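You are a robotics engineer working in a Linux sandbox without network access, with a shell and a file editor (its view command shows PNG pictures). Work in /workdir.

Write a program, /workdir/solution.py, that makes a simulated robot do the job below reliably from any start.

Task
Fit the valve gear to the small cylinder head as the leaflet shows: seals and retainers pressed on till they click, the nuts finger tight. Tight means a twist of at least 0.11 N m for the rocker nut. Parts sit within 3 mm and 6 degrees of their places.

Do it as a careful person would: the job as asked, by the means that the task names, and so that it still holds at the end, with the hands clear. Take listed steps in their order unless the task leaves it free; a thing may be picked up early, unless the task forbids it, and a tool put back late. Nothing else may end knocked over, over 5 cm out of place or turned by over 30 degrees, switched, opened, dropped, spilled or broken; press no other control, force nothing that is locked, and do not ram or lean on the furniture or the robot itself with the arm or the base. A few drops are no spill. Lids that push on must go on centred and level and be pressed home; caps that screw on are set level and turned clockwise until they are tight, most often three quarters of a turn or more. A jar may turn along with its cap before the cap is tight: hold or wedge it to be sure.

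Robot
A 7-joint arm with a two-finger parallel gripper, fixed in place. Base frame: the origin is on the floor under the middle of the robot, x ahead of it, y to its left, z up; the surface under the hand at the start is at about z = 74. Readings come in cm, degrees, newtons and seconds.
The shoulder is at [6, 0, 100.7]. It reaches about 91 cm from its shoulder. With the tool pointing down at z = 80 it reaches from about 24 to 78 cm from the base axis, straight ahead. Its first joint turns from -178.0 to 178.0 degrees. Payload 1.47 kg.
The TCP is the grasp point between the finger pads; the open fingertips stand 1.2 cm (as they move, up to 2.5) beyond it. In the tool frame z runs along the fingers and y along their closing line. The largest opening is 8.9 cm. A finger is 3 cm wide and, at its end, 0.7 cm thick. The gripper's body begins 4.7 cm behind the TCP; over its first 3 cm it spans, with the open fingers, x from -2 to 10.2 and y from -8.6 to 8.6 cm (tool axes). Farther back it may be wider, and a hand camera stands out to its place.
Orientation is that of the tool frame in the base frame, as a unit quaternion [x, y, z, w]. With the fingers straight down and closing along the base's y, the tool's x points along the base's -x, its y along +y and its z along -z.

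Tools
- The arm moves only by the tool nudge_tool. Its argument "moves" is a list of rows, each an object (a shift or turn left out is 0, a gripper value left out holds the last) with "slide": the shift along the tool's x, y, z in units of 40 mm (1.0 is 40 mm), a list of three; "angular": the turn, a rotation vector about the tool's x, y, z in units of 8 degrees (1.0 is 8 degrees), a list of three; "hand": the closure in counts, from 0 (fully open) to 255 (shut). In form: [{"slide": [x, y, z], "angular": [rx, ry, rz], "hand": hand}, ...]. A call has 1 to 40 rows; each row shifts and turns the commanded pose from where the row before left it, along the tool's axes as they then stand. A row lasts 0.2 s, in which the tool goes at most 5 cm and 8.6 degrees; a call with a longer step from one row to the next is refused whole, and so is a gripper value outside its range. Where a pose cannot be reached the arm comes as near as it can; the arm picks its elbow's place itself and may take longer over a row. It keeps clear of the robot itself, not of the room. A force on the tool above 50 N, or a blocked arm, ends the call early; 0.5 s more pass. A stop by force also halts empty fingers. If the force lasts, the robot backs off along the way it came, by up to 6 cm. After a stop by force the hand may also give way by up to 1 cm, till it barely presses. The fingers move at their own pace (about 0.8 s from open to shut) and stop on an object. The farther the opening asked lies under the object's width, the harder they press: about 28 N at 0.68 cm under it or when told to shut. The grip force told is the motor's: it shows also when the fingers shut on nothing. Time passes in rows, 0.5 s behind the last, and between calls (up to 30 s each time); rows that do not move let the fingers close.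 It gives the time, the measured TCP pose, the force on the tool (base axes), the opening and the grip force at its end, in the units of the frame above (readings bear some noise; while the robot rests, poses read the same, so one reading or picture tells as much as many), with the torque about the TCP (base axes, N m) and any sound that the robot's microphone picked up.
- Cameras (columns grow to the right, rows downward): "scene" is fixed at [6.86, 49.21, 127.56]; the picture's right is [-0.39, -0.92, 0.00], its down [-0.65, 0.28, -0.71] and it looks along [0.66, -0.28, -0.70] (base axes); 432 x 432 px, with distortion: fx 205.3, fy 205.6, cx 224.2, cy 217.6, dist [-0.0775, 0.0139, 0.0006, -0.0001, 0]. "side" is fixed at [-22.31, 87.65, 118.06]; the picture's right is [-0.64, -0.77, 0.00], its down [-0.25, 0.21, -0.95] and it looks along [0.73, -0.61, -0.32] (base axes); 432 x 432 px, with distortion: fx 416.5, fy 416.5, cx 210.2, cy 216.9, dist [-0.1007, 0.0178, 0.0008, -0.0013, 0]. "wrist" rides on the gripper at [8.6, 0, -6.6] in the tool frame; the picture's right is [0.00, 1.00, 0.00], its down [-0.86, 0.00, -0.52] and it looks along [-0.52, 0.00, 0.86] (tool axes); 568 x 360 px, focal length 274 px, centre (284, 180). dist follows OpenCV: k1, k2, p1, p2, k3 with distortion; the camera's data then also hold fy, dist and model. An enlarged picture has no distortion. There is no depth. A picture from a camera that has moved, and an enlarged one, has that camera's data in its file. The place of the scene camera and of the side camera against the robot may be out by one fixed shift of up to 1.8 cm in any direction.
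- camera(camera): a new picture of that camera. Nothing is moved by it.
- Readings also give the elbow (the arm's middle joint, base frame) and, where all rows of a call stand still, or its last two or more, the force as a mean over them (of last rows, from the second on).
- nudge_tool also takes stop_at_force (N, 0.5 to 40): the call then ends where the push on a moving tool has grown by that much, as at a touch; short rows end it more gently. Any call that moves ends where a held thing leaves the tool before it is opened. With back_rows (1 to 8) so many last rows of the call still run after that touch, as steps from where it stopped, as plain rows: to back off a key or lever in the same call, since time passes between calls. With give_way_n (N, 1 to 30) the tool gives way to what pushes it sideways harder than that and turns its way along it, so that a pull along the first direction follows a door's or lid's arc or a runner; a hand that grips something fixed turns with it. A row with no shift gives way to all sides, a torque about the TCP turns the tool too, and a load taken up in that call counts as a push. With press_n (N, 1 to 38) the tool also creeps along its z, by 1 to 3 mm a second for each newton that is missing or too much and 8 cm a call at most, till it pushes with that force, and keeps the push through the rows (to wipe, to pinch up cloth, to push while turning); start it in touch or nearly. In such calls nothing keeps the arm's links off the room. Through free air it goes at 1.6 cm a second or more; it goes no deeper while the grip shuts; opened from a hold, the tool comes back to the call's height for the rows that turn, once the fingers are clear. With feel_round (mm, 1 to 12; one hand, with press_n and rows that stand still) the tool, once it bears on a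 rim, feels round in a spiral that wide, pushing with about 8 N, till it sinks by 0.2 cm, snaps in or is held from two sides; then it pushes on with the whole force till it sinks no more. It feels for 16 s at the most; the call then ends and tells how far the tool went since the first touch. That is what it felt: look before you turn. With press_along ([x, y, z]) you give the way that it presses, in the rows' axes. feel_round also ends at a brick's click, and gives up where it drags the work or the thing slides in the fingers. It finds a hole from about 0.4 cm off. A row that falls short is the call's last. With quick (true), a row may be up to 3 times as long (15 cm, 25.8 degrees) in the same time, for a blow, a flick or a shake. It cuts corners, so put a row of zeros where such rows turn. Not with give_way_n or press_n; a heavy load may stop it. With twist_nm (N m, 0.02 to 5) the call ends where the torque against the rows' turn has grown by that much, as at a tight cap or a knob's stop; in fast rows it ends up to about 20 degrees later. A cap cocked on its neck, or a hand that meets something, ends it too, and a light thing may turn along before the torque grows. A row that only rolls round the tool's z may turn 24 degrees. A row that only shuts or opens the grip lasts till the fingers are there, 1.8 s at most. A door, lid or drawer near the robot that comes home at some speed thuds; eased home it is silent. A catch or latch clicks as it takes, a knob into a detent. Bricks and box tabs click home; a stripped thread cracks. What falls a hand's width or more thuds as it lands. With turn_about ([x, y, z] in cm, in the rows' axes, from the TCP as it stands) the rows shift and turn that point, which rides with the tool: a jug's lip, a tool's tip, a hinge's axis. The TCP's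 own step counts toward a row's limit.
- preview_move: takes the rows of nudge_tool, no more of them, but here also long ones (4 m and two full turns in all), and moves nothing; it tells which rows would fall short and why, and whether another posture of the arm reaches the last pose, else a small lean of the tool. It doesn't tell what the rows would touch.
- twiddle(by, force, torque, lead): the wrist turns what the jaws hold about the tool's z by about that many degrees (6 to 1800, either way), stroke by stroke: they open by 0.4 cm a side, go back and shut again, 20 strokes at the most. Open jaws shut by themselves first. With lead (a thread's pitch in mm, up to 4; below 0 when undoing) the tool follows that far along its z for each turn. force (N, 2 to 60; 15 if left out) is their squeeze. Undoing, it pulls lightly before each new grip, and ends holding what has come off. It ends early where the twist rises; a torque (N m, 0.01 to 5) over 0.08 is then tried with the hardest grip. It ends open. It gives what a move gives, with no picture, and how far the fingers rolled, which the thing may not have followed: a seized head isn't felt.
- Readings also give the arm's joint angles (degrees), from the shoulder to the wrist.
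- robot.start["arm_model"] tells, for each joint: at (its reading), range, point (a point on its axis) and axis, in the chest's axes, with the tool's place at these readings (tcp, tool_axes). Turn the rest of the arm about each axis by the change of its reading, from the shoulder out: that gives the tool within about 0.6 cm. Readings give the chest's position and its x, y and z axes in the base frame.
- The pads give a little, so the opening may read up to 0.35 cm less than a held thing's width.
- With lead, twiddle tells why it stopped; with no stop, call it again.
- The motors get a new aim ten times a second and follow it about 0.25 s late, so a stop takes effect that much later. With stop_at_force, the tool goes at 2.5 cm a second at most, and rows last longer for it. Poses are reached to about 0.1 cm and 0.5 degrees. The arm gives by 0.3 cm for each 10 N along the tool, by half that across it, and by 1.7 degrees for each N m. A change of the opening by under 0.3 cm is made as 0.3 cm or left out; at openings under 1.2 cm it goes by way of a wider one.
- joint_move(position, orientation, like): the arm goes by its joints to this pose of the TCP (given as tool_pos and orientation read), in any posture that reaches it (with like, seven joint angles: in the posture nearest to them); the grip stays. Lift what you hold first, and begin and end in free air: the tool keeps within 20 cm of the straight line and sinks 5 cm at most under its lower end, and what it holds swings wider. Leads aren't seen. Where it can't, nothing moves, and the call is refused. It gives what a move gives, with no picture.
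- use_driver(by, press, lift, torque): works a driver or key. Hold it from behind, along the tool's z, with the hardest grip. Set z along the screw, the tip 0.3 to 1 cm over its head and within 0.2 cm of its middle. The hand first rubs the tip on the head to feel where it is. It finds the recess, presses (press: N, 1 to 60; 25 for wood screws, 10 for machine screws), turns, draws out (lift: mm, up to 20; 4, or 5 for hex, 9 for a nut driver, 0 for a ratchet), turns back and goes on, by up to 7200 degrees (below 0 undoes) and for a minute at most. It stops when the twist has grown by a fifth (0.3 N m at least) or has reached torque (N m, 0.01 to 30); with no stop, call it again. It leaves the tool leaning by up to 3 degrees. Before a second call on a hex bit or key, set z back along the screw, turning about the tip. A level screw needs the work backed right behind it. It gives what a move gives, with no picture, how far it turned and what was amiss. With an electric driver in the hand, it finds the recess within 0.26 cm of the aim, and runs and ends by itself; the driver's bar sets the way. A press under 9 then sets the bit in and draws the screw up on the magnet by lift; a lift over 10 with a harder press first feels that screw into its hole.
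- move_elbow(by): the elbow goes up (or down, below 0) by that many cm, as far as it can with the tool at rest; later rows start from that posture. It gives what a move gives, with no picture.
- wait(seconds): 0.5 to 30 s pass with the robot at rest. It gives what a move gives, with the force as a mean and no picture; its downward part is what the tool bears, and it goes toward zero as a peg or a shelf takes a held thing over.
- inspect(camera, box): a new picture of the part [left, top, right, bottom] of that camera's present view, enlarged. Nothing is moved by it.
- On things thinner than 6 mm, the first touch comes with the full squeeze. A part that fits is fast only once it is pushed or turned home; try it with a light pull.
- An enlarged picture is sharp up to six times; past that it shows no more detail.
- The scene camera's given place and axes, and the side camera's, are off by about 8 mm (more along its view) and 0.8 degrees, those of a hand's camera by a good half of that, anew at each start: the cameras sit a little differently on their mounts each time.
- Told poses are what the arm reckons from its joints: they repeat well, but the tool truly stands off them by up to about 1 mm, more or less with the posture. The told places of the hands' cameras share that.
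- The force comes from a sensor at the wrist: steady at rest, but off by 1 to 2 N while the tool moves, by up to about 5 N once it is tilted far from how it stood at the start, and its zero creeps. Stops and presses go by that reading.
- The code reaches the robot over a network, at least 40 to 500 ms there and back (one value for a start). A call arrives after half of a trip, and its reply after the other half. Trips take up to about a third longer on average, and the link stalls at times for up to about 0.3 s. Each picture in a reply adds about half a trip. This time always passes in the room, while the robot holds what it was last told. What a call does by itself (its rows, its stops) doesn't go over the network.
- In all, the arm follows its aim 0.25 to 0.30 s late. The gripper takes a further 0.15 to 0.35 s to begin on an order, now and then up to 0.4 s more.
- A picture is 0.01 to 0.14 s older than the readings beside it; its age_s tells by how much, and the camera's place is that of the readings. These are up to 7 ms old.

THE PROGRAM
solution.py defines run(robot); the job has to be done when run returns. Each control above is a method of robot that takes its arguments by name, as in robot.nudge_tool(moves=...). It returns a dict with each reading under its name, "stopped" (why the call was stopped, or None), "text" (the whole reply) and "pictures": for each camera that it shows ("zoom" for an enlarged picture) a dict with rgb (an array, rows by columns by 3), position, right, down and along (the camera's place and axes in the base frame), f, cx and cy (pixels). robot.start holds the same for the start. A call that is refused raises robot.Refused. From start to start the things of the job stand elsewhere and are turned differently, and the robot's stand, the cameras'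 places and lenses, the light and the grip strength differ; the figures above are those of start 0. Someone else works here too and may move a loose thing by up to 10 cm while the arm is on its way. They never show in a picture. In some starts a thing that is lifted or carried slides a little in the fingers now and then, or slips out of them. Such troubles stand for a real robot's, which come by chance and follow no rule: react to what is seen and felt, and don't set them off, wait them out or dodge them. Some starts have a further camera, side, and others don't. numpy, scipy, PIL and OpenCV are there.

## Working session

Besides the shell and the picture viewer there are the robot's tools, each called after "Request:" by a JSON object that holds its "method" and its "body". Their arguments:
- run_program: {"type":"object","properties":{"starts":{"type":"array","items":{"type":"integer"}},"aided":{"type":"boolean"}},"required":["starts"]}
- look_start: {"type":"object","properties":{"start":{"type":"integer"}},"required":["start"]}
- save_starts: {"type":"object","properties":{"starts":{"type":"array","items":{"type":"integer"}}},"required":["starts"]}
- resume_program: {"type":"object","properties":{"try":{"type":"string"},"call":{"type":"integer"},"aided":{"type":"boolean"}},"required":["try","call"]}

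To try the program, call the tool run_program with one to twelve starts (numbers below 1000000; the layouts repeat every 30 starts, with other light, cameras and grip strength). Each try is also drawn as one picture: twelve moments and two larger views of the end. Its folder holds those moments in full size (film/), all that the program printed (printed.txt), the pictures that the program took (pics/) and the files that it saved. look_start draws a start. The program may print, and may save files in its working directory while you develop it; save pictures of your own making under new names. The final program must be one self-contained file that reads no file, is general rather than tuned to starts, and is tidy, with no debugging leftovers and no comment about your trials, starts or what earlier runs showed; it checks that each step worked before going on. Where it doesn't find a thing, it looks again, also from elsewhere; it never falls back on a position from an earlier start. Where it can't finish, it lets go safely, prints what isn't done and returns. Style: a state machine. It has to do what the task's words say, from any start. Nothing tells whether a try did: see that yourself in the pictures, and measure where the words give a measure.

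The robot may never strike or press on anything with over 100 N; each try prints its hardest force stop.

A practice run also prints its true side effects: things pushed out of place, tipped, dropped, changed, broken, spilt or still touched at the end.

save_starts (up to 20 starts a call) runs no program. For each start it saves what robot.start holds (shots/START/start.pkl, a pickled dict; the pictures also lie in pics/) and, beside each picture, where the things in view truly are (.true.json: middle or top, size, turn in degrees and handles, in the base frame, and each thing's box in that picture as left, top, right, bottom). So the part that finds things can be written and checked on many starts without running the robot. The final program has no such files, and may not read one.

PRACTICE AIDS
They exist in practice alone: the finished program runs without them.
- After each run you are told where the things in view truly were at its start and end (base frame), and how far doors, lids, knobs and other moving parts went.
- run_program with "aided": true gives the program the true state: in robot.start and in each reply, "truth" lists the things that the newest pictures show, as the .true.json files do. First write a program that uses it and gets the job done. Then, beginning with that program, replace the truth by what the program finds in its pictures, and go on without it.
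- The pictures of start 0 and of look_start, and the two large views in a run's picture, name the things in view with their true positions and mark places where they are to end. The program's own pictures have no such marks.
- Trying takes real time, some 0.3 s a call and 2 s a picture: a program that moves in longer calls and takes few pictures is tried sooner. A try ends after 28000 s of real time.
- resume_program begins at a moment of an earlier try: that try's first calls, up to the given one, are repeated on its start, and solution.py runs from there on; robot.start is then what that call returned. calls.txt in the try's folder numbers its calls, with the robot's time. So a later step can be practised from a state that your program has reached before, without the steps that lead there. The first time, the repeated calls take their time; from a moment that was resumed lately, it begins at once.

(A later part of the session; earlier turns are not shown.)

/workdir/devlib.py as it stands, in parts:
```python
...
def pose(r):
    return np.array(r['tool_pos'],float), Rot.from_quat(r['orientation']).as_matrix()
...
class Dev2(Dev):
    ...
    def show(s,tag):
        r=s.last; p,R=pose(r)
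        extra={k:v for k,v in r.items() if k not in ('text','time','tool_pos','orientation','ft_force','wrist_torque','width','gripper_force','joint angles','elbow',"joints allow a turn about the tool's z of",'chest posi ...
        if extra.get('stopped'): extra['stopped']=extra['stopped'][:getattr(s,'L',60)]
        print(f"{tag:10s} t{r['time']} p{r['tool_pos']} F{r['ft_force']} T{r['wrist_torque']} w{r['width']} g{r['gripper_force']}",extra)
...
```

View /workdir/v/a.png

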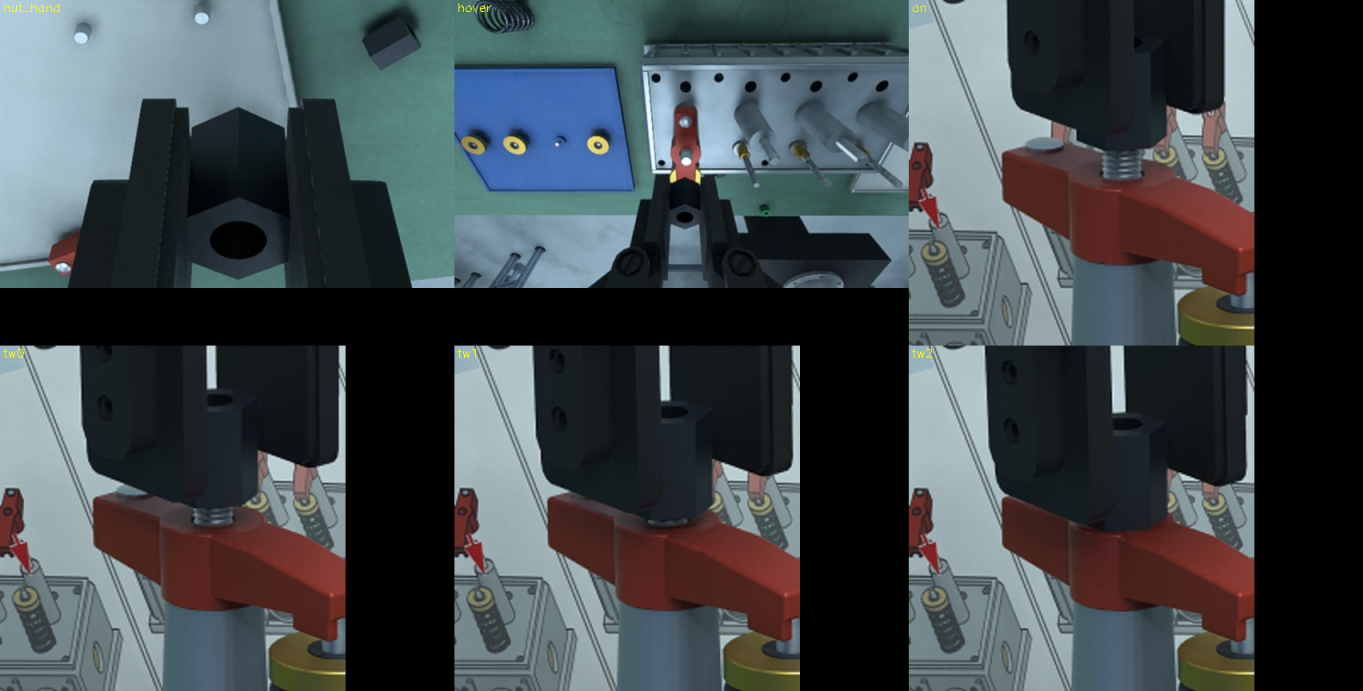

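```bash
cd /workdir && ls && cat devlib.py && cat exp.py
```

```text
ba.py
ba2.py
cal0.pkl
devlib.py
exp.py
grid.py
montage.py
ov.py
ov2.py
pics
runs
shots
solution.py
start0
stats.py
v
import numpy as np, cv2, time, json, pickle
from scipy.spatial.transform import Rotation as Rot
def pose(r):
    return np.array(r['tool_pos'],float), Rot.from_quat(r['orientation']).as_matrix()
def down(yaw,pitch=0):
    # tool z down; camera side (tool +x) points along yaw+180
    R0=np.array([[-1,0,0],[0,1,0],[0,0,-1.]])
    return Rot.from_euler('z',yaw,degrees=True).as_matrix()@R0@Rot.from_euler('y',pitch,degrees=True).as_matrix()
def rows_to(p0,R0,p1,R1,step=4.0,astep=8.0):
    rv=Rot.from_matrix(R0.T@R1).as_rotvec()
    n=int(max(1,np.ceil(np.linalg.norm(p1-p0)/step),np.ceil(np.degrees(np.linalg.norm(rv))/astep)))
    rows=[];R=R0
    for i in range(n):
        rows.append({'slide':list(R.T@(p1-p0)/n/4.0),'angular':list(np.degrees(rv)/n/8.0)})
        R=R@Rot.from_rotvec(rv/n).as_matrix()
    return rows
class Dev:
    def __init__(s,robot):
        s.r=robot; s.last=robot.start; s.n=0
    def nudge(s,rows,**k):
        for i in range(0,len(rows),40):
            s.last=s.r.nudge_tool(moves=rows[i:i+40],**k)
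            if s.last['stopped']: print('STOPPED',s.last['stopped']); break
        return s.last
    def go(s,p,R=None,step=4.0,astep=8.0,**k):
        p0,R0=pose(s.last)
        if R is None: R=R0
        r=s.nudge(rows_to(p0,R0,np.array(p,float),R,step,astep),**k)
        p1,R1=pose(r)
        print('go',np.round(p,2),'err',np.round(p1-p,2),np.round(np.degrees(Rot.from_matrix(R1@R.T).as_rotvec()),2),'F',r['ft_force'],'w',r['width'],'t',r['time'])
        return r
    def hand(s,h):
        r=s.nudge([{'hand':h}]); print('hand',h,r['width'],r['gripper_force'],r['ft_force']); return r
    def cam(s,name,c='wrist'):
        r=s.r.camera(camera=c); s.save(name,r,c); return r
    def save(s,name,r,c):
        cv2.imwrite(name+'.png',r['pictures'][c]['rgb'][...,::-1])
        d=dict(r['pictures'][c]); d['tool']=pose(s.last); d['truth']=r.get('truth'); d['width']=s.last['width']
        pickle.dump(d,open(name+'.pkl','wb'))
    def zoom(s,name,box,c='wrist'):
        r=s.r.inspect(camera=c,box=[float(b) for b in box]); s.save(name,r,'zoom'); return r
    def zoom_at(s,name,P,half,c='wrist'):
        if not hasattr(s,'pics'): s.pics={k:s.r.start['pictures'].get(k) for k in ('wrist','side','scene')}
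        if s.pics[c] is None: s.pics[c]=s.r.camera(camera=c)['pictures'][c]
        if c=='wrist':
            p,R=pose(s.last)
            o=p+R@np.array([8.57,0,-6.71]); ri=R@np.array([0,1.,0]); dn=R@np.array([-.8553,0,-.5182]); al=R@np.array([-.5182,0,.8553]); f=274.4; cx,cy=284,180; asp=568/360
        else:
            q=s.pics[c]; o,ri,dn,al,f,cx,cy=[q[k] for k in('position','right','down','along','f','cx','cy')]; asp=1
        d=np.array(P)-o; z=d@al; u=cx+f*(d@ri)/z; v=cy+f*(d@dn)/z; h=f*half/z
        W,H=(568,360) if c=='wrist' else (432,432)
        return s.zoom(name,[max(0,u-h*asp),max(0,v-h),min(W,u+h*asp),min(H,v+h)],c)
    def lookat(s,P,dist,yaw,pitch=0,up=0.0):
        R=down(yaw,pitch)
        al=R@np.array([-.5182,0,.8553]); dn=R@np.array([-.8553,0,-.5182])
        d=al-up*dn; d/=np.linalg.norm(d)
        o=np.array(P)-d*dist
        return s.go(o-R@np.array([8.57,0,-6.71]),R)
class Dev2(Dev):
    def __init__(s,robot):
        Dev.__init__(s,robot); s.aim=pose(robot.start)
    def show(s,tag):
        r=s.last; p,R=pose(r)
        extra={k:v for k,v in r.items() if k not in ('text','time','tool_pos','orientation','ft_force','wrist_torque','width','gripper_force','joint angles','elbow',"joints allow a turn about the tool's z of",'chest position','chest axes','truth','pictures') and v is not None and not k.startswith('stopped in')}
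        if extra.get('stopped'): extra['stopped']=extra['stopped'][:getattr(s,'L',60)]
        print(f"{tag:10s} t{r['time']} p{r['tool_pos']} F{r['ft_force']} T{r['wrist_torque']} w{r['width']} g{r['gripper_force']}",extra)
    def jm(s,p,R):
        p=np.array(p,float); az=np.degrees(np.arctan2(p[1],p[0]-6)); yaw=np.degrees(np.arctan2(-R[0,1],R[1,1])); j7=(az-yaw)%360-180
        s.last=s.r.joint_move(position=list(p),orientation=list(Rot.from_matrix(R).as_quat()),like=[az,0,0,90,0,90,j7]); s.aim=(p,R); s.show('jm')
    def to(s,p,R=None,step=4.0,astep=8.0,tag='to',**k):
        p0,R0=s.aim; p=np.array(p,float)
        if R is None: R=R0
        s.last=s.r.nudge_tool(moves=rows_to(p0,R0,p,R,step,astep),**k)
        s.aim=(p,R) if not s.last['stopped'] and 'press_n' not in k else pose(s.last)
        s.show(tag); return s.last
    def dz(s,dz,**k): return s.to(s.aim[0]+[0,0,dz],**k)
    def still(s,n,tag='still',**k):
        s.last=s.r.nudge_tool(moves=[{'slide':[0,0,0]}]*n,**k); s.aim=pose(s.last); s.show(tag)
    def w(s,w):
        s.last=s.r.nudge_tool(moves=[{'hand':float(np.clip(255*(1-w/8.88),0,255))}]); s.show('w%.1f'%w)
    def tr(s,name,near):
        T=s.r.camera(camera='scene').get('truth') or []
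        T=[t for t in T if name in t['name']]
        if T:
            t=min(T,key=lambda t:np.linalg.norm(np.array(t['centre'])-near)); print('   TRUTH',t['name'],t['centre'],t['yaw'],t['tilt'],t['foot_top_z'])
def run(robot):
    d=Dev2(robot); d.L=200
    H=np.array([50.06,19.90,80.71]); U=H+[1.17,8.82,0]
    def tr(name,near,c='side'):
        T=[t for t in robot.camera(camera=c)['truth'] if name in t['name']]
        if not T: print('no truth'); return
        t=min(T,key=lambda t:np.linalg.norm(np.array(t['centre'])-near)); print('   TRUTH',t['name'],t['centre'],t['yaw'],t['tilt'],t['foot_top_z']); return t
    P=[58.19, -19.13, 76.0]
    d.jm([P[0],P[1],88],down(169)); d.to([P[0],P[1],74.5+2.5]); d.w(0); d.dz(18); d.zoom('nut_hand',[200,180,368,290])
    d.jm(U+[0,0,13],down(180)); d.cam('hover')
    d.to(U+[0,0,7.8+3+.4]); d.dz(-1.5,step=0.2,stop_at_force=4); tr('nut',U); d.zoom_at('on',U+[0,0,7],3,'side')
    d.still(4,press_n=3)
    for i in range(3):
        d.last=robot.twiddle(by=720,force=15,torque=0.15,lead=1.5); d.aim=pose(d.last); d.show('twiddle'); print(d.last['text'][-420:]); tr('nut',U); tr('arm',U); d.zoom_at('tw%d'%i,U+[0,0,7],3,'side')
```

```bash
cd /workdir && cat ba.py ba2.py montage.py ov.py && ls shots/0 shots/0/pics && ls runs
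```

```text
import pickle,cv2,numpy as np
from scipy.spatial.transform import Rotation as Rot
from scipy.optimize import least_squares
R='runs/007_start0/'
D=[pickle.load(open(R+n+'.pkl','rb')) for n in 'h0 h1 h2 h3 h4 h5 h6 h7 hv0 hv4 hv6'.split()]
def blobs(d):
    g=cv2.GaussianBlur(d['rgb'].astype(np.float32).mean(2),(0,0),0.7)
    bg=cv2.morphologyEx(g,cv2.MORPH_CLOSE,np.ones((41,41),np.uint8))
    m=(g<0.42*bg).astype(np.uint8)
    out=[]
    for c in cv2.findContours(m,cv2.RETR_EXTERNAL,cv2.CHAIN_APPROX_NONE)[0]:
        if len(c)<15: continue
        (x,y),(a,b),t=cv2.fitEllipse(c)
        if a*b>1 and abs(cv2.contourArea(c)/(np.pi*a*b/4)-1)<0.04 and max(a,b)<40: out.append((x+.5,y+.5,a,b))
    return np.array(out)
def cam(d,c):
    M=np.c_[d['right'],d['down'],d['along']]
    u,_,vt=np.linalg.svd(M); M=u@vt
    return d['position']+M@c[:3],M@Rot.from_rotvec(c[3:6]).as_matrix()
def proj(d,c,P):
    o,M=cam(d,c); q=(np.asarray(P)-o)@M
    return q[...,:2]/q[...,2:]*d['f']*(1+c[6])+[d['cx'],d['cy']]
def back(d,c,uv,z):
    o,M=cam(d,c); r=np.c_[(uv-[d['cx'],d['cy']])/d['f'],np.ones(len(uv))]@M.T
    return o+r*((z-o[2])/r[:,2])[:,None]
B=[blobs(d) for d in D]
c=np.zeros(7)
uv=np.array([[86,132],[299,132],[514,133],[134,290],[244,291],[353,291],[463,291],[86,305],[189,306],[299,306],[408,306],[512,307]],float)
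P=back(D[3],c,uv,80.5)
for it,tol in enumerate((22,14,6,3)):
    obs=[]
    for i,(d,b) in enumerate(zip(D,B)):
        q=proj(d,c,P)
        for j in range(12):
            e=np.linalg.norm(b[:,:2]-q[j],axis=1)
            if e.min()<tol: obs.append((i,j,b[e.argmin()]))
    def res(x):
        cc=np.r_[x[:6],0]; PP=np.c_[x[7:].reshape(12,2),np.full(12,x[6])]
        return np.concatenate([proj(D[i],cc,PP[j])-b[:2] for i,j,b in obs])
    s=least_squares(res,np.r_[c[:6],P[0,2],P[:,:2].ravel()],loss='soft_l1')
    c=np.r_[s.x[:6],0]; P=np.c_[s.x[7:].reshape(12,2),np.full(12,s.x[6])]
    print(len(obs),np.sqrt((s.fun**2).mean()),c[:3],np.degrees(c[3:6]),P[0,2])
for i in range(len(D)):
    e=np.array([s.fun[2*k:2*k+2] for k,o in enumerate(obs) if o[0]==i]); print(i,len(e),e.mean(0).round(2),e.std(0).round(2),D[i]['f'])
ctr=P[[0,2,7,11]].mean(0); print(ctr); print((P-ctr).round(3))
for j in range(12): print(j,np.mean([max(b[2:])/D[i]['f']*((P[j]-D[i]['position'])@D[i]['along']) for i,jj,b in obs if jj==j]).round(2),end='; ')
pickle.dump((c,P),open('cal0.pkl','wb'))
def tri(items):
    s=least_squares(lambda p:np.concatenate([proj(D[i],c,p)-uv for i,uv in items]),ctr); return (s.x-ctr).round(2),np.abs(s.fun).max().round(1)
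print()
print('stem tip +2.7',tri([(8,(1464-1136,937-720)),(9,(333,1303-1080)),(10,(895-568,1326-1080)),(3,(369,529-360)),(7,(811,1011-720) if 0 else (811-568,1011-720))]))
print('stud tip +2.7',tri([(3,(378,627-360)),(7,(742-568,991-720)),(0,(366,331))]))
print('--- with f')
def res(x):
    cc=np.r_[x[:6],x[-1]]; PP=np.c_[x[7:-1].reshape(12,2),np.full(12,x[6])]
    return np.concatenate([proj(D[i],cc,PP[j])-b[:2] for i,j,b in obs])
s=least_squares(res,np.r_[c[:6],P[0,2],P[:,:2].ravel(),0],loss='soft_l1')
print(np.sqrt((s.fun**2).mean()),s.x[:3],np.degrees(s.x[3:6]),s.x[6],s.x[-1])
cov=np.linalg.inv(s.jac.T@s.jac)*0.04; print(np.sqrt(np.diag(cov))[[0,1,2,3,4,5,6,-1]])
P2=s.x[7:-1].reshape(12,2); ctr=P2[[0,2,7,11]].mean(0); print(ctr,(P2-ctr).round(3).tolist())
for n in ('stem_top','stud_top','stem_side','stem_side2'):
    d=pickle.load(open('runs/008_start0/'+n+'.pkl','rb')); p,Rm=d['tool']
    print(n,(Rm.T@(d['position']-p)).round(3),(Rm.T@d['along']).round(4),d['f'],d['cx'],d['cy'],d['age_s'])
for d in D[:8]:
    p,Rm=d['tool']; print((Rm.T@(d['position']-p)).round(3),(Rm.T@d['along']).round(4),d['f'],d['cx'],d['cy'],d['age_s'])
import pickle,cv2,numpy as np,sys
from scipy.spatial.transform import Rotation as Rot
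from scipy.optimize import least_squares
src=open('ba.py').read(); exec(src[src.index('def blobs'):src.index('B=[blobs')].replace('max(a,b)<40','max(a,b)<60').replace('len(c)<15','len(c)<12').replace('<0.04','<0.08'))
c0,P0=pickle.load(open('cal0.pkl','rb'))
for R in ('runs/009_start0/','runs/009_start30/'):
  D=[pickle.load(open(R+f'g{i}.pkl','rb')) for i in range(12)]
  B=[blobs(d) for d in D]
  print([tuple(d['position']) for d in D[:4]])
  for mode in (0,1,2):
    c=c0.copy();P=P0.copy(); ex=np.zeros(3)
    def pj(d,c,P,ex):
        q=proj(d,c,P); n=(q-[d['cx'],d['cy']])/d['f']
        return q+n*(n**2).sum(-1,keepdims=True)*ex[0]*d['f']+ex[1:]*d['f']/274.4
    for tol in (14,8,4,3):
        obs=[]
        for i,(d,b) in enumerate(zip(D,B)):
            if not len(b): continue
            q=pj(d,c,P,ex)
            for j in range(12):
                e=np.linalg.norm(b[:,:2]-q[j],axis=1)
                if e.min()<tol: obs.append((i,j,b[e.argmin()]))
        ctr=P0[[0,2,7,11]].mean(0)
        def un(x):
            cc=np.r_[x[:6],x[10] if mode else 0]
            PP=Rot.from_rotvec([0,0,x[9]]).apply(P0-ctr)+ctr+x[6:9]
            return cc,PP,x[11:14]*(mode==2)
        def res(x):
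            cc,PP,ex=un(x)
            return np.concatenate([pj(D[i],cc,PP[j],ex)-b[:2] for i,j,b in obs])
        s=least_squares(res,np.r_[c[:6],np.zeros(8)],loss='soft_l1'); c,P,ex=un(s.x)
    print(mode,len(obs),np.sqrt((s.fun**2).mean()).round(3),c[:3].round(3),np.degrees(c[3:6]).round(2),s.x[6:].round(4))
    if mode==0:
      for i in range(len(D)):
        e=np.array([s.fun[2*k:2*k+2] for k,o in enumerate(obs) if o[0]==i])
        if len(e): print('   ',i,len(e),e.mean(0).round(2),e.std(0).round(2))
      pickle.dump((c,P),open(R+'cal.pkl','wb'))
import sys,cv2,numpy as np
def montage(files,out,cols,scale=1.0,label=True):
    ims=[cv2.imread(f) if isinstance(f,str) else f for f in files]
    h=max(i.shape[0] for i in ims);w=max(i.shape[1] for i in ims)
    rows=(len(ims)+cols-1)//cols
    M=np.zeros((rows*h,cols*w,3),np.uint8)
    for k,i in enumerate(ims):
        i=i.copy()
        if label: cv2.putText(i,(files[k].split('/')[-1][:-4] if label is True and isinstance(files[k],str) else str(label[k] if label is not True else k)),(3,14),0,0.5,(0,255,255),1)
        M[(k//cols)*h:(k//cols)*h+i.shape[0],(k%cols)*w:(k%cols)*w+i.shape[1]]=i
    if scale!=1: M=cv2.resize(M,None,fx=scale,fy=scale,interpolation=cv2.INTER_AREA if scale<1 else cv2.INTER_CUBIC)
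    cv2.imwrite(out,M)
if __name__=='__main__':
    montage(sys.argv[4:],sys.argv[1],int(sys.argv[2]),float(sys.argv[3]))
import pickle,cv2,numpy as np
from scipy.spatial.transform import Rotation as Rot
from montage import montage
c,P=pickle.load(open('cal0.pkl','rb'))
def cam(d):
    M=np.c_[d['right'],d['down'],d['along']]
    u,_,vt=np.linalg.svd(M); M=u@vt
    return d['position']+M@c[:3],M@Rot.from_rotvec(c[3:6]).as_matrix()
def proj(d,P):
    o,M=cam(d); q=(np.asarray(P,float)-o)@M
    return q[...,:2]/q[...,2:]*d['f']+[d['cx'],d['cy']]
def rect(f,O,a,b,ea,eb,S,step=0.5):
    d=pickle.load(open(f+'.pkl','rb')); O=np.array(O,float);a=np.array(a,float);b=np.array(b,float)
    A,B=np.meshgrid(np.arange(ea[0],ea[1],1/S),np.arange(eb[1],eb[0],-1/S))
    uv=proj(d,O+A[...,None]*a+B[...,None]*b).astype(np.float32)-.5
    im=cv2.remap(d['rgb'][...,::-1],uv[...,0],uv[...,1],cv2.INTER_CUBIC)
    im=(255*(im/255.)**0.6).astype(np.uint8); o=im.copy()
    for x in np.arange(np.ceil(ea[0]/step)*step,ea[1],step):
        u=int(round((x-ea[0])*S)); cv2.line(o,(u,0),(u,9999),(0,0,255) if abs(x)<1e-6 else (0,255,255),1); cv2.putText(im,f'{x:.1f}',(u,im.shape[0]-4),0,0.35,(255,255,255),1)
    for y in np.arange(np.ceil(eb[0]/step)*step,eb[1],step):
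        v=int(round((eb[1]-y)*S)); cv2.line(o,(0,v),(9999,v),(0,0,255) if abs(y)<1e-6 else (0,255,255),1); cv2.putText(im,f'{y:.1f}',(0,v),0,0.35,(255,255,255),1)
    return cv2.addWeighted(o,0.3,im,0.7,0)
def dirv(a): return np.array([np.cos(np.radians(a)),np.sin(np.radians(a)),0])
Z=[0,0,1]
if __name__=='__main__':
    R='runs/008_start0/'; H=np.array([50.127,20.029,80.712])
    X=[1,0,0];Y=[0,1,0]
    montage([rect(R+'stem_top',H+[-2.62,2.94,5.8],X,Y,(-1,1),(-1,1),200,.2),rect(R+'stud_top',H+[1.17,2.94,7.76],X,Y,(-1,1),(-1,1),200,.2),
      rect(R+'seal_top',[31.7,51.6,75.35],X,Y,(-1,1),(-1,1),200,.2),rect(R+'seal_side',[31.7,51.6,74],dirv(140),Z,(-1,1),(-.3,1.7),200,.2)],'v/a.png',4,label=False)
    montage([rect(R+'stem_side',H+[-2.62,2.94,0],Y,Z,(-2,2),(-1,8.5),70),rect(R+'stem_side2',H+[0,2.94,0],X,Z,(-5,4),(-1,8.5),70),
      rect(R+'rock_top',[37.5,11.8,75.6],dirv(-8),dirv(82),(-2,2),(-4.5,4.5),70),rect(R+'rock_side',np.array([37.5,11.8,74])-0.75*dirv(-8),dirv(82),Z,(-4.5,4.5),(-1,3),70)],'v/b.png',2,label=False)
shots/0:
pics
start.pkl

shots/0/pics:
000_scene.json
000_scene.png
000_scene.true.json
000_side.json
000_side.png
000_side.true.json
000_wrist.json
000_wrist.png
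000_wrist.true.json
002_start1
004_start0
005_start0
006_start0
007_start0
008_start0
009_start0
009_start30
010_start0
011_start0
012_start0
013_start0
014_start0
015_start0
```

View /workdir/start0/pics/000_scene.png

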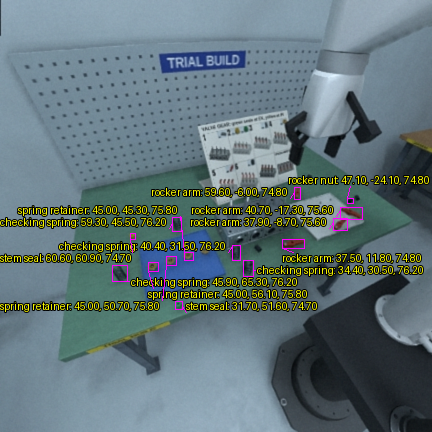

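View /workdir/start0/pics/000_wrist.png

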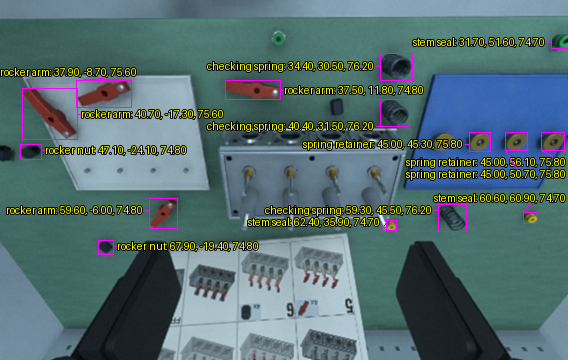

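```bash
cd /workdir && cat runs/015_start0/printed.txt | cut -c1-700; tail -25 runs/015_start0/calls.txt | cut -c1-200; cat shots/0/pics/000_wrist.true.json | head -60
```

```text
jm         t179.3 p[58.25, -19.13, 88.05] F[-0.3, -0.2, 0.3] T[0.02, -0.03, -0.02] w3.48 g0.0 {}
to         t181.5 p[58.32, -19.05, 77.11] F[-0.1, -0.2, 0.1] T[0.04, 0.0, -0.02] w3.48 g0.0 {}
w0.0       t184.4 p[58.2, -19.11, 77.08] F[0.6, 0.3, 2.1] T[0.04, -0.01, -0.02] w1.6 g28.6 {'mean force': [-0.01, -0.14, 0.33]}
to         t186.3 p[58.15, -19.09, 94.93] F[0.0, 0.2, -0.6] T[-0.02, 0.0, -0.01] w1.6 g27.5 {}
jm         t188.8 p[51.21, 28.79, 93.79] F[-0.2, 0.0, -0.1] T[-0.02, -0.02, -0.02] w1.6 g27.8 {}
to         t190.3 p[51.28, 28.68, 91.95] F[-0.2, -0.1, 0.2] T[0.02, -0.02, -0.01] w1.6 g28.3 {}
to         t192.2 p[51.26, 28.72, 91.22] F[0.6, 0.1, 0.5] T[-0.02, 0.05, -0.02] w1.6 g27.9 {'stopped': "stopped in row 5: the force on the tool changed by as much as was asked; the commanded pose now lies on the row's line, as far along as the tool got"}
   TRUTH rocker nut [51.1, 28.7, 89.2] 30.0 180 [88.1, 90.2]
still      t195.6 p[51.26, 28.72, 91.22] F[-1.3, -0.8, 3.7] T[-0.06, 0.1, -0.03] w1.6 g28.0 {'mean force': [-0.92, -0.56, 2.9]}
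twiddle    t246.0 p[51.14, 28.72, 90.98] F[-0.2, 0.1, -0.1] T[-0.01, -0.03, -0.02] w2.52 g0.1 {'mean force': [-0.31, 0.04, -0.06], 'fingers rolled': 720.0, 'strokes': 6}
ool_pos: [51.14, 28.72, 90.98]
orientation: [1.0, -0.009, 0.001, 0.004]
ft_force: [-0.2, 0.1, -0.1]
mean force: [-0.31, 0.04, -0.06]
wrist_torque: [-0.01, -0.03, -0.02]
width: 2.52
gripper_force: 0.1
joint angles: [56.3, 17.2, -26.2, 106.8, 8.3, 58.2, 27.8]
elbow: [15.19, 9.71, 127.28]
chest position: [-0.01, 0.01, 100.7]
chest axes: [[1.0, 0.0, 0.0], [0.0, 1.0, 0.0], [0.0, 0.0, 1.0]]
fingers rolled: 720.0
strokes: 6
   TRUTH rocker nut [51.1, 28.7, 88.9] 29.0 180 [87.9, 89.9]
   TRUTH rocker arm [50.4, 28.7, 86.6] -90.0 0 [85.8, 87.4]
twiddle    t298.2 p[51.14, 28.73, 90.78] F[-0.1, 0.0, 0.0] T[0.01, -0.01, -0.01] w2.52 g0.1 {'mean force': [-0.07, -0.09, 0.01], 'fingers rolled': 720.0, 'strokes': 6}

tool_pos: [51.14, 28.73, 90.78]
orientation: [1.0, -0.008, -0.001, 0.009]
ft_force: [-0.1, 0.0, 0.0]
mean force: [-0.07, -0.09, 0.01]
wrist_torque: [0.01, -0.01, -0.01]
width: 2.52
gripper_force: 0.1
joint angles: [55.7, 17.6, -25.4, 106.4, 7.8, 58.5, 28.1]
elbow: [15.39, 9.8, 127.21]
chest position: [-0.01, 0.01, 100.7]
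chest axes: [[1.0, 0.0, 0.0], [0.0, 1.0, 0.0], [0.0, 0.0, 1.0]]
fingers rolled: 720.0
strokes: 6
   TRUTH rocker nut [51.1, 28.7, 88.6] 29.0 180 [87.6, 89.6]
   TRUTH rocker arm [50.5, 28.7, 86.6] -90.0 0 [85.8, 87.4]
twiddle    t352.9 p[51.16, 28.78, 90.54] F[-0.2, 0.2, -0.1] T[-0.01, -0.03, -0.02] w2.52 g0.0 {'mean force': [-0.16, 0.05, -0.03], 'fingers rolled': 720.0, 'strokes': 6}
ool_pos: [51.16, 28.78, 90.54]
orientation: [1.0, -0.016, 0.002, 0.014]
ft_force: [-0.2, 0.2, -0.1]
mean force: [-0.16, 0.05, -0.03]
wrist_torque: [-0.01, -0.03, -0.02]
width: 2.52
gripper_force: 0.0
joint angles: [57.9, 18.1, -27.6, 106.5, 8.0, 58.2, 29.0]
elbow: [15.2, 10.21, 127.12]
chest position: [-0.01, 0.01, 100.7]
chest axes: [[1.0, 0.0, 0.0], [0.0, 1.0, 0.0], [0.0, 0.0, 1.0]]
fingers rolled: 720.0
strokes: 6
   TRUTH rocker nut [51.1, 28.7, 88.4] 28.0 180 [87.4, 89.4]
   TRUTH rocker arm [50.5, 28.7, 86.6] -90.0 0 [85.8, 87.4]
101 179.3 s joint_move
102 181.5 s nudge_tool
103 184.4 s nudge_tool
104 186.3 s nudge_tool
105 186.7 s inspect
106 188.8 s joint_move
107 189.1 s camera
108 190.3 s nudge_tool
109 192.2 s nudge_tool
110 192.8 s camera
111 193.2 s camera
112 193.7 s inspect
113 195.6 s nudge_tool
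114 246.0 s twiddle
115 246.4 s camera
116 246.9 s camera
117 247.4 s inspect
118 298.2 s twiddle
119 298.6 s camera
120 299.1 s camera
121 299.6 s inspect
122 352.9 s twiddle
123 353.3 s camera
124 353.8 s camera
125 354.3 s inspect
{"time_s": 0.0, "things": [{"name": "checking spring", "centre": [45.9, 65.3, 76.2], "size": [2.6, 2.6, 4.4], "yaw": 179.0, "tilt": 0, "foot_top_z": [74.0, 78.4]}, {"name": "rocker arm", "centre": [40.7, -17.3, 75.6], "size": [2.2, 7.5, 1.6], "yaw": -63.0, "tilt": 1, "foot_top_z": [74.8, 76.5], "box": [22, 88, 77, 139]}, {"name": "checking spring", "centre": [59.3, 45.5, 76.2], "size": [2.6, 2.6, 4.4], "yaw": 45.0, "tilt": 0, "foot_top_z": [74.0, 78.4], "box": [438, 204, 466, 231]}, {"name": "rocker arm", "centre": [59.6, -6.0, 74.8], "size": [2.2, 7.5, 1.6], "yaw": 48.0, "tilt": 0, "foot_top_z": [74.0, 75.6], "box": [149, 198, 177, 228]}, {"name": "checking spring", "centre": [34.4, 30.5, 76.2], "size": [2.6, 2.6, 4.4], "yaw": 127.0, "tilt": 0, "foot_top_z": [74.0, 78.4], "box": [380, 53, 412, 80]}, {"name": "rocker arm", "centre": [37.5, 11.8, 74.8], "size": [2.2, 7.5, 1.6], "yaw": -8.0, "tilt": 0, "foot_top_z": [74.0, 75.6], "box": [225, 80, 280, 99]}, {"name": "checking spring", "centre": [40.4, 31.5, 76.2], "size": [2.6, 2.6, 4.4], "yaw": 177.0, "tilt": 0, "foot_top_z": [74.0, 78.4], "box": [380, 99, 409, 126]}, {"name": "rocker arm", "centre": [37.9, -8.7, 75.6], "size": [2.2, 7.5, 1.6], "yaw": 17.0, "tilt": 0, "foot_top_z": [74.8, 76.4], "box": [76, 80, 131, 107]}, {"name": "stem seal", "centre": [31.7, 51.6, 74.7], "size": [1.6, 1.6, 1.4], "yaw": -170.0, "tilt": 0, "foot_top_z": [74.0, 75.3], "box": [551, 33, 568, 48]}, {"name": "spring retainer", "centre": [45.0, 56.1, 75.8], "size": [2.7, 2.7, 1.0], "yaw": -90.0, "tilt": 0, "foot_top_z":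 [75.3, 76.2], "box": [541, 132, 564, 150]}, {"name": "rocker nut", "centre": [47.1, -24.1, 74.8], "size": [1.6, 1.8, 2.0], "yaw": -164.0, "tilt": 90, "foot_top_z": [74.0, 75.6], "box": [20, 144, 41, 159]}, {"name": "stem seal", "centre": [60.6, 60.9, 74.7], "size": [1.6, 1.6, 1.4], "yaw": -39.0, "tilt": 0, "foot_top_z": [74.0, 75.3], "box": [523, 212, 537, 223]}, {"name": "spring retainer", "centre": [45.0, 50.7, 75.8], "size": [2.7, 2.7, 1.0], "yaw": -90.0, "tilt": 0, "foot_top_z": [75.3, 76.2], "box": [505, 132, 527, 150]}, {"name": "rocker nut", "centre": [67.9, -19.4, 74.8], "size": [1.6, 1.8, 2.0], "yaw": 107.0, "tilt": 90, "foot_top_z": [74.0, 75.6], "box": [98, 240, 113, 254]}, {"name": "stem seal", "centre": [62.4, 35.9, 74.7], "size": [1.6, 1.6, 1.4], "yaw": 154.0, "tilt": 0, "foot_top_z": [74.0, 75.3], "box": [386, 220, 396, 230]}, {"name": "spring retainer", "centre": [45.0, 45.3, 75.8], "size": [2.7, 2.7, 1.0], "yaw": -90.0, "tilt": 0, "foot_top_z": [75.3, 76.2], "box": [469, 132, 490, 151]}]}
```

```bash
cd /workdir && cat > exp.py <<'EOF'
def run(robot):
    d=Dev2(robot); d.L=300
    H=np.array([50.06,19.90,80.71]); U=H+[1.17,8.82,0]
    def tr(name,near,c='side'):
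        T=[t for t in robot.camera(camera=c)['truth'] if name in t['name']]
        if not T: print('no truth'); return
        t=min(T,key=lambda t:np.linalg.norm(np.array(t['centre'])-near)); print('   TRUTH',t['name'],t['centre'],t['yaw'],t['tilt'],t['foot_top_z']); return t
    for tq in (0.15,0.15,0.25,0.5):
        d.last=robot.twiddle(by=720,force=15,torque=tq,lead=1.25); d.aim=pose(d.last); d.show('twiddle'); print(d.last['text'][:400]); tr('nut',U); tr('arm',U)
EOF
cat devlib.py exp.py > solution.py
```

```text
(no output)
```

Request:
{"method": "resume_program", "body": {"try": "015_start0", "call": 122, "aided": true}}

```text
start 0: the program ran to its end; ended at 452 s after 12 calls; force stops 0; side effects: none; picture: runs/016_start0/film.png
truly, at the start (base frame, cm): checking spring middle [45.9, 65.3, 76.2], turned 179.0 degrees; rocker arm middle [40.7, -17.3, 75.6], turned -63.0 degrees; checking spring middle [59.3, 45.5, 76.2], turned 45.0 degrees; rocker arm middle [59.6, -6.0, 74.8], turned 48.0 degrees; checking spring middle [34.4, 30.5, 76.2], turned 127.0 degrees; rocker arm middle [37.5, 11.8, 74.8], turned -8.0 degrees; checking spring middle [40.4, 31.5, 76.2], turned 177.0 degrees; rocker arm middle [37.9, -8.7, 75.6], turned 17.0 degrees; stem seal middle [31.7, 51.6, 74.7], turned -170.0 degrees; spring retainer middle [45.0, 56.1, 75.8], turned -90.0 degrees; rocker nut middle [47.1, -24.1, 74.8], turned -164.0 degrees; stem seal middle [60.6, 60.9, 74.7], turned -39.0 degrees; spring retainer middle [45.0, 50.7, 75.8], turned -90.0 degrees; rocker nut middle [67.9, -19.4, 74.8], turned 107.0 degrees; stem seal middle [62.4, 35.9, 74.7], turned 154.0 degrees; spring retainer middle [45.0, 45.3, 75.8], turned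 -90.0 degrees
truly, at the end (base frame, cm): checking spring middle [45.9, 65.3, 76.2], turned 179.0 degrees; rocker arm middle [40.7, -17.3, 75.6], turned -63.0 degrees; checking spring middle [59.3, 45.5, 76.2], turned 45.0 degrees; rocker arm middle [59.6, -6.0, 74.8], turned 48.0 degrees; checking spring middle [47.4, 28.7, 82.8], turned 128.0 degrees; rocker arm middle [50.5, 28.8, 86.6], turned -90.0 degrees; checking spring middle [40.4, 31.5, 76.2], turned 177.0 degrees; rocker arm middle [37.9, -8.7, 75.6], turned 17.0 degrees; stem seal middle [47.3, 28.7, 82.3], turned 175.0 degrees; spring retainer middle [45.0, 56.1, 75.8], turned -90.0 degrees; rocker nut middle [47.1, -24.1, 74.8], turned -164.0 degrees; stem seal middle [60.6, 60.9, 74.7], turned -39.0 degrees; spring retainer middle [45.0, 50.7, 75.8], turned -90.0 degrees; rocker nut middle [51.1, 28.7, 88.4], turned 1.0 degrees; stem seal middle [62.4, 35.9, 74.7], turned 154.0 degrees; spring retainer middle [47.3, 28.7, 85.1], turned -90.0 degrees
: [57.9, 18.0, -27.8, 106.7, 8.7, 58.0, 36.2]
elbow: [15.21, 10.11, 127.11]
chest position: [-0.01, 0.01, 100.7]
chest axes: [[1.0, 0.0, 0.0], [0.0, 1.0, 0.0], [0.0, 0.0, 1.0]
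   TRUTH rocker nut [51.1, 28.7, 88.4] 20.0 180 [87.4, 89.4]
   TRUTH rocker arm [50.5, 28.7, 86.6] -90.0 0 [85.8, 87.4]
twiddle    t378.1 p[51.15, 28.72, 90.51] F[-0.2, 0.1, -0.1] T[-0.01, -0.02, -0.02] w2.52 g0.0 {'stopped': 'the twist at the wrist rose to the torque asked for', 'mean force': [-0.33, 0.1, -0.06], 'fingers rolled': 1.0, 'strokes': 2}
time: 378.1
tool_pos: [51.15, 28.72, 90.51]
orientation: [0.996, -0.093, 0.001, 0.005]
ft_force: [-0.2, 0.1, -0.1]
mean force: [-0.33, 0.1, -0.06]
wrist_torque: [-0.01, -0.02, -0.02]
width: 2.52
gripper_force: 0.0
joint angles: [57.2, 17.7, -27.1, 107.1, 8.7, 57.6, 37.1]
elbow: [15.2, 9.9, 127.19]
chest position: [-0.01, 0.01, 100.7]
chest axes: [[1.0, 0.0, 0.0], [0.0, 1.0, 0.0], [0.0, 0.0, 1.0]]

   TRUTH rocker nut [51.1, 28.7, 88.4] 20.0 180 [87.4, 89.4]
   TRUTH rocker arm [50.5, 28.7, 86.6] -90.0 0 [85.8, 87.4]
twiddle    t391.6 p[51.15, 28.71, 90.51] F[-0.3, -0.2, -0.1] T[0.04, -0.03, -0.01] w2.52 g0.1 {'stopped': 'the twist at the wrist rose to the torque asked for', 'mean force': [-0.32, -0.12, -0.12], 'fingers rolled': 1.0, 'strokes': 2}
time: 391.6
tool_pos: [51.15, 28.71, 90.51]
orientation: [0.987, -0.163, 0.0, 0.003]
ft_force: [-0.3, -0.2, -0.1]
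mean force: [-0.32, -0.12, -0.12]
wrist_torque: [0.04, -0.03, -0.01]
width: 2.52
gripper_force: 0.1
joint angles: [57.3, 17.6, -27.3, 107.2, 9.1, 57.5, 44.8]
elbow: [15.2, 9.9, 127.19]
chest position: [-0.01, 0.01, 100.7]
chest axes: [[1.0, 0.0, 0.0], [0.0, 1.0, 0.0], [0.0, 0.0, 1.0]]

   TRUTH rocker nut [51.1, 28.7, 88.4] 11.0 180 [87.4, 89.4]
   TRUTH rocker arm [50.5, 28.7, 86.6] -90.0 0 [85.8, 87.4]
twiddle    t451.1 p[51.15, 28.69, 90.42] F[-0.2, -0.1, -0.1] T[0.01, -0.03, -0.02] w2.56 g0.0 {'mean force': [-0.04, 0.39, -0.29], 'fingers rolled': 720.0, 'strokes': 6}
time: 451.1
tool_pos: [51.15, 28.69, 90.42]
orientation: [0.99, -0.142, -0.002, 0.007]
ft_force: [-0.2, -0.1, -0.1]
mean force: [-0.04, 0.39, -0.29]
wrist_torque: [0.01, -0.03, -0.02]
width: 2.56
gripper_force: 0.0
joint angles: [50.9, 17.2, -20.2, 106.7, 6.3, 57.9, 44.4]
elbow: [15.81, 9.2, 127.22]
chest position: [-0.01, 0.01, 100.7]
chest axes: [[1.0, 0.0, 0.0], [0.0, 1.0, 0.0], [0.0, 0.0, 1.0]
   TRUTH rocker nut [51.1, 28.7, 88.4] 1.0 180 [87.4, 89.4]
   TRUTH rocker arm [50.5, 28.8, 86.6] -90.0 0 [85.8, 87.4]
```

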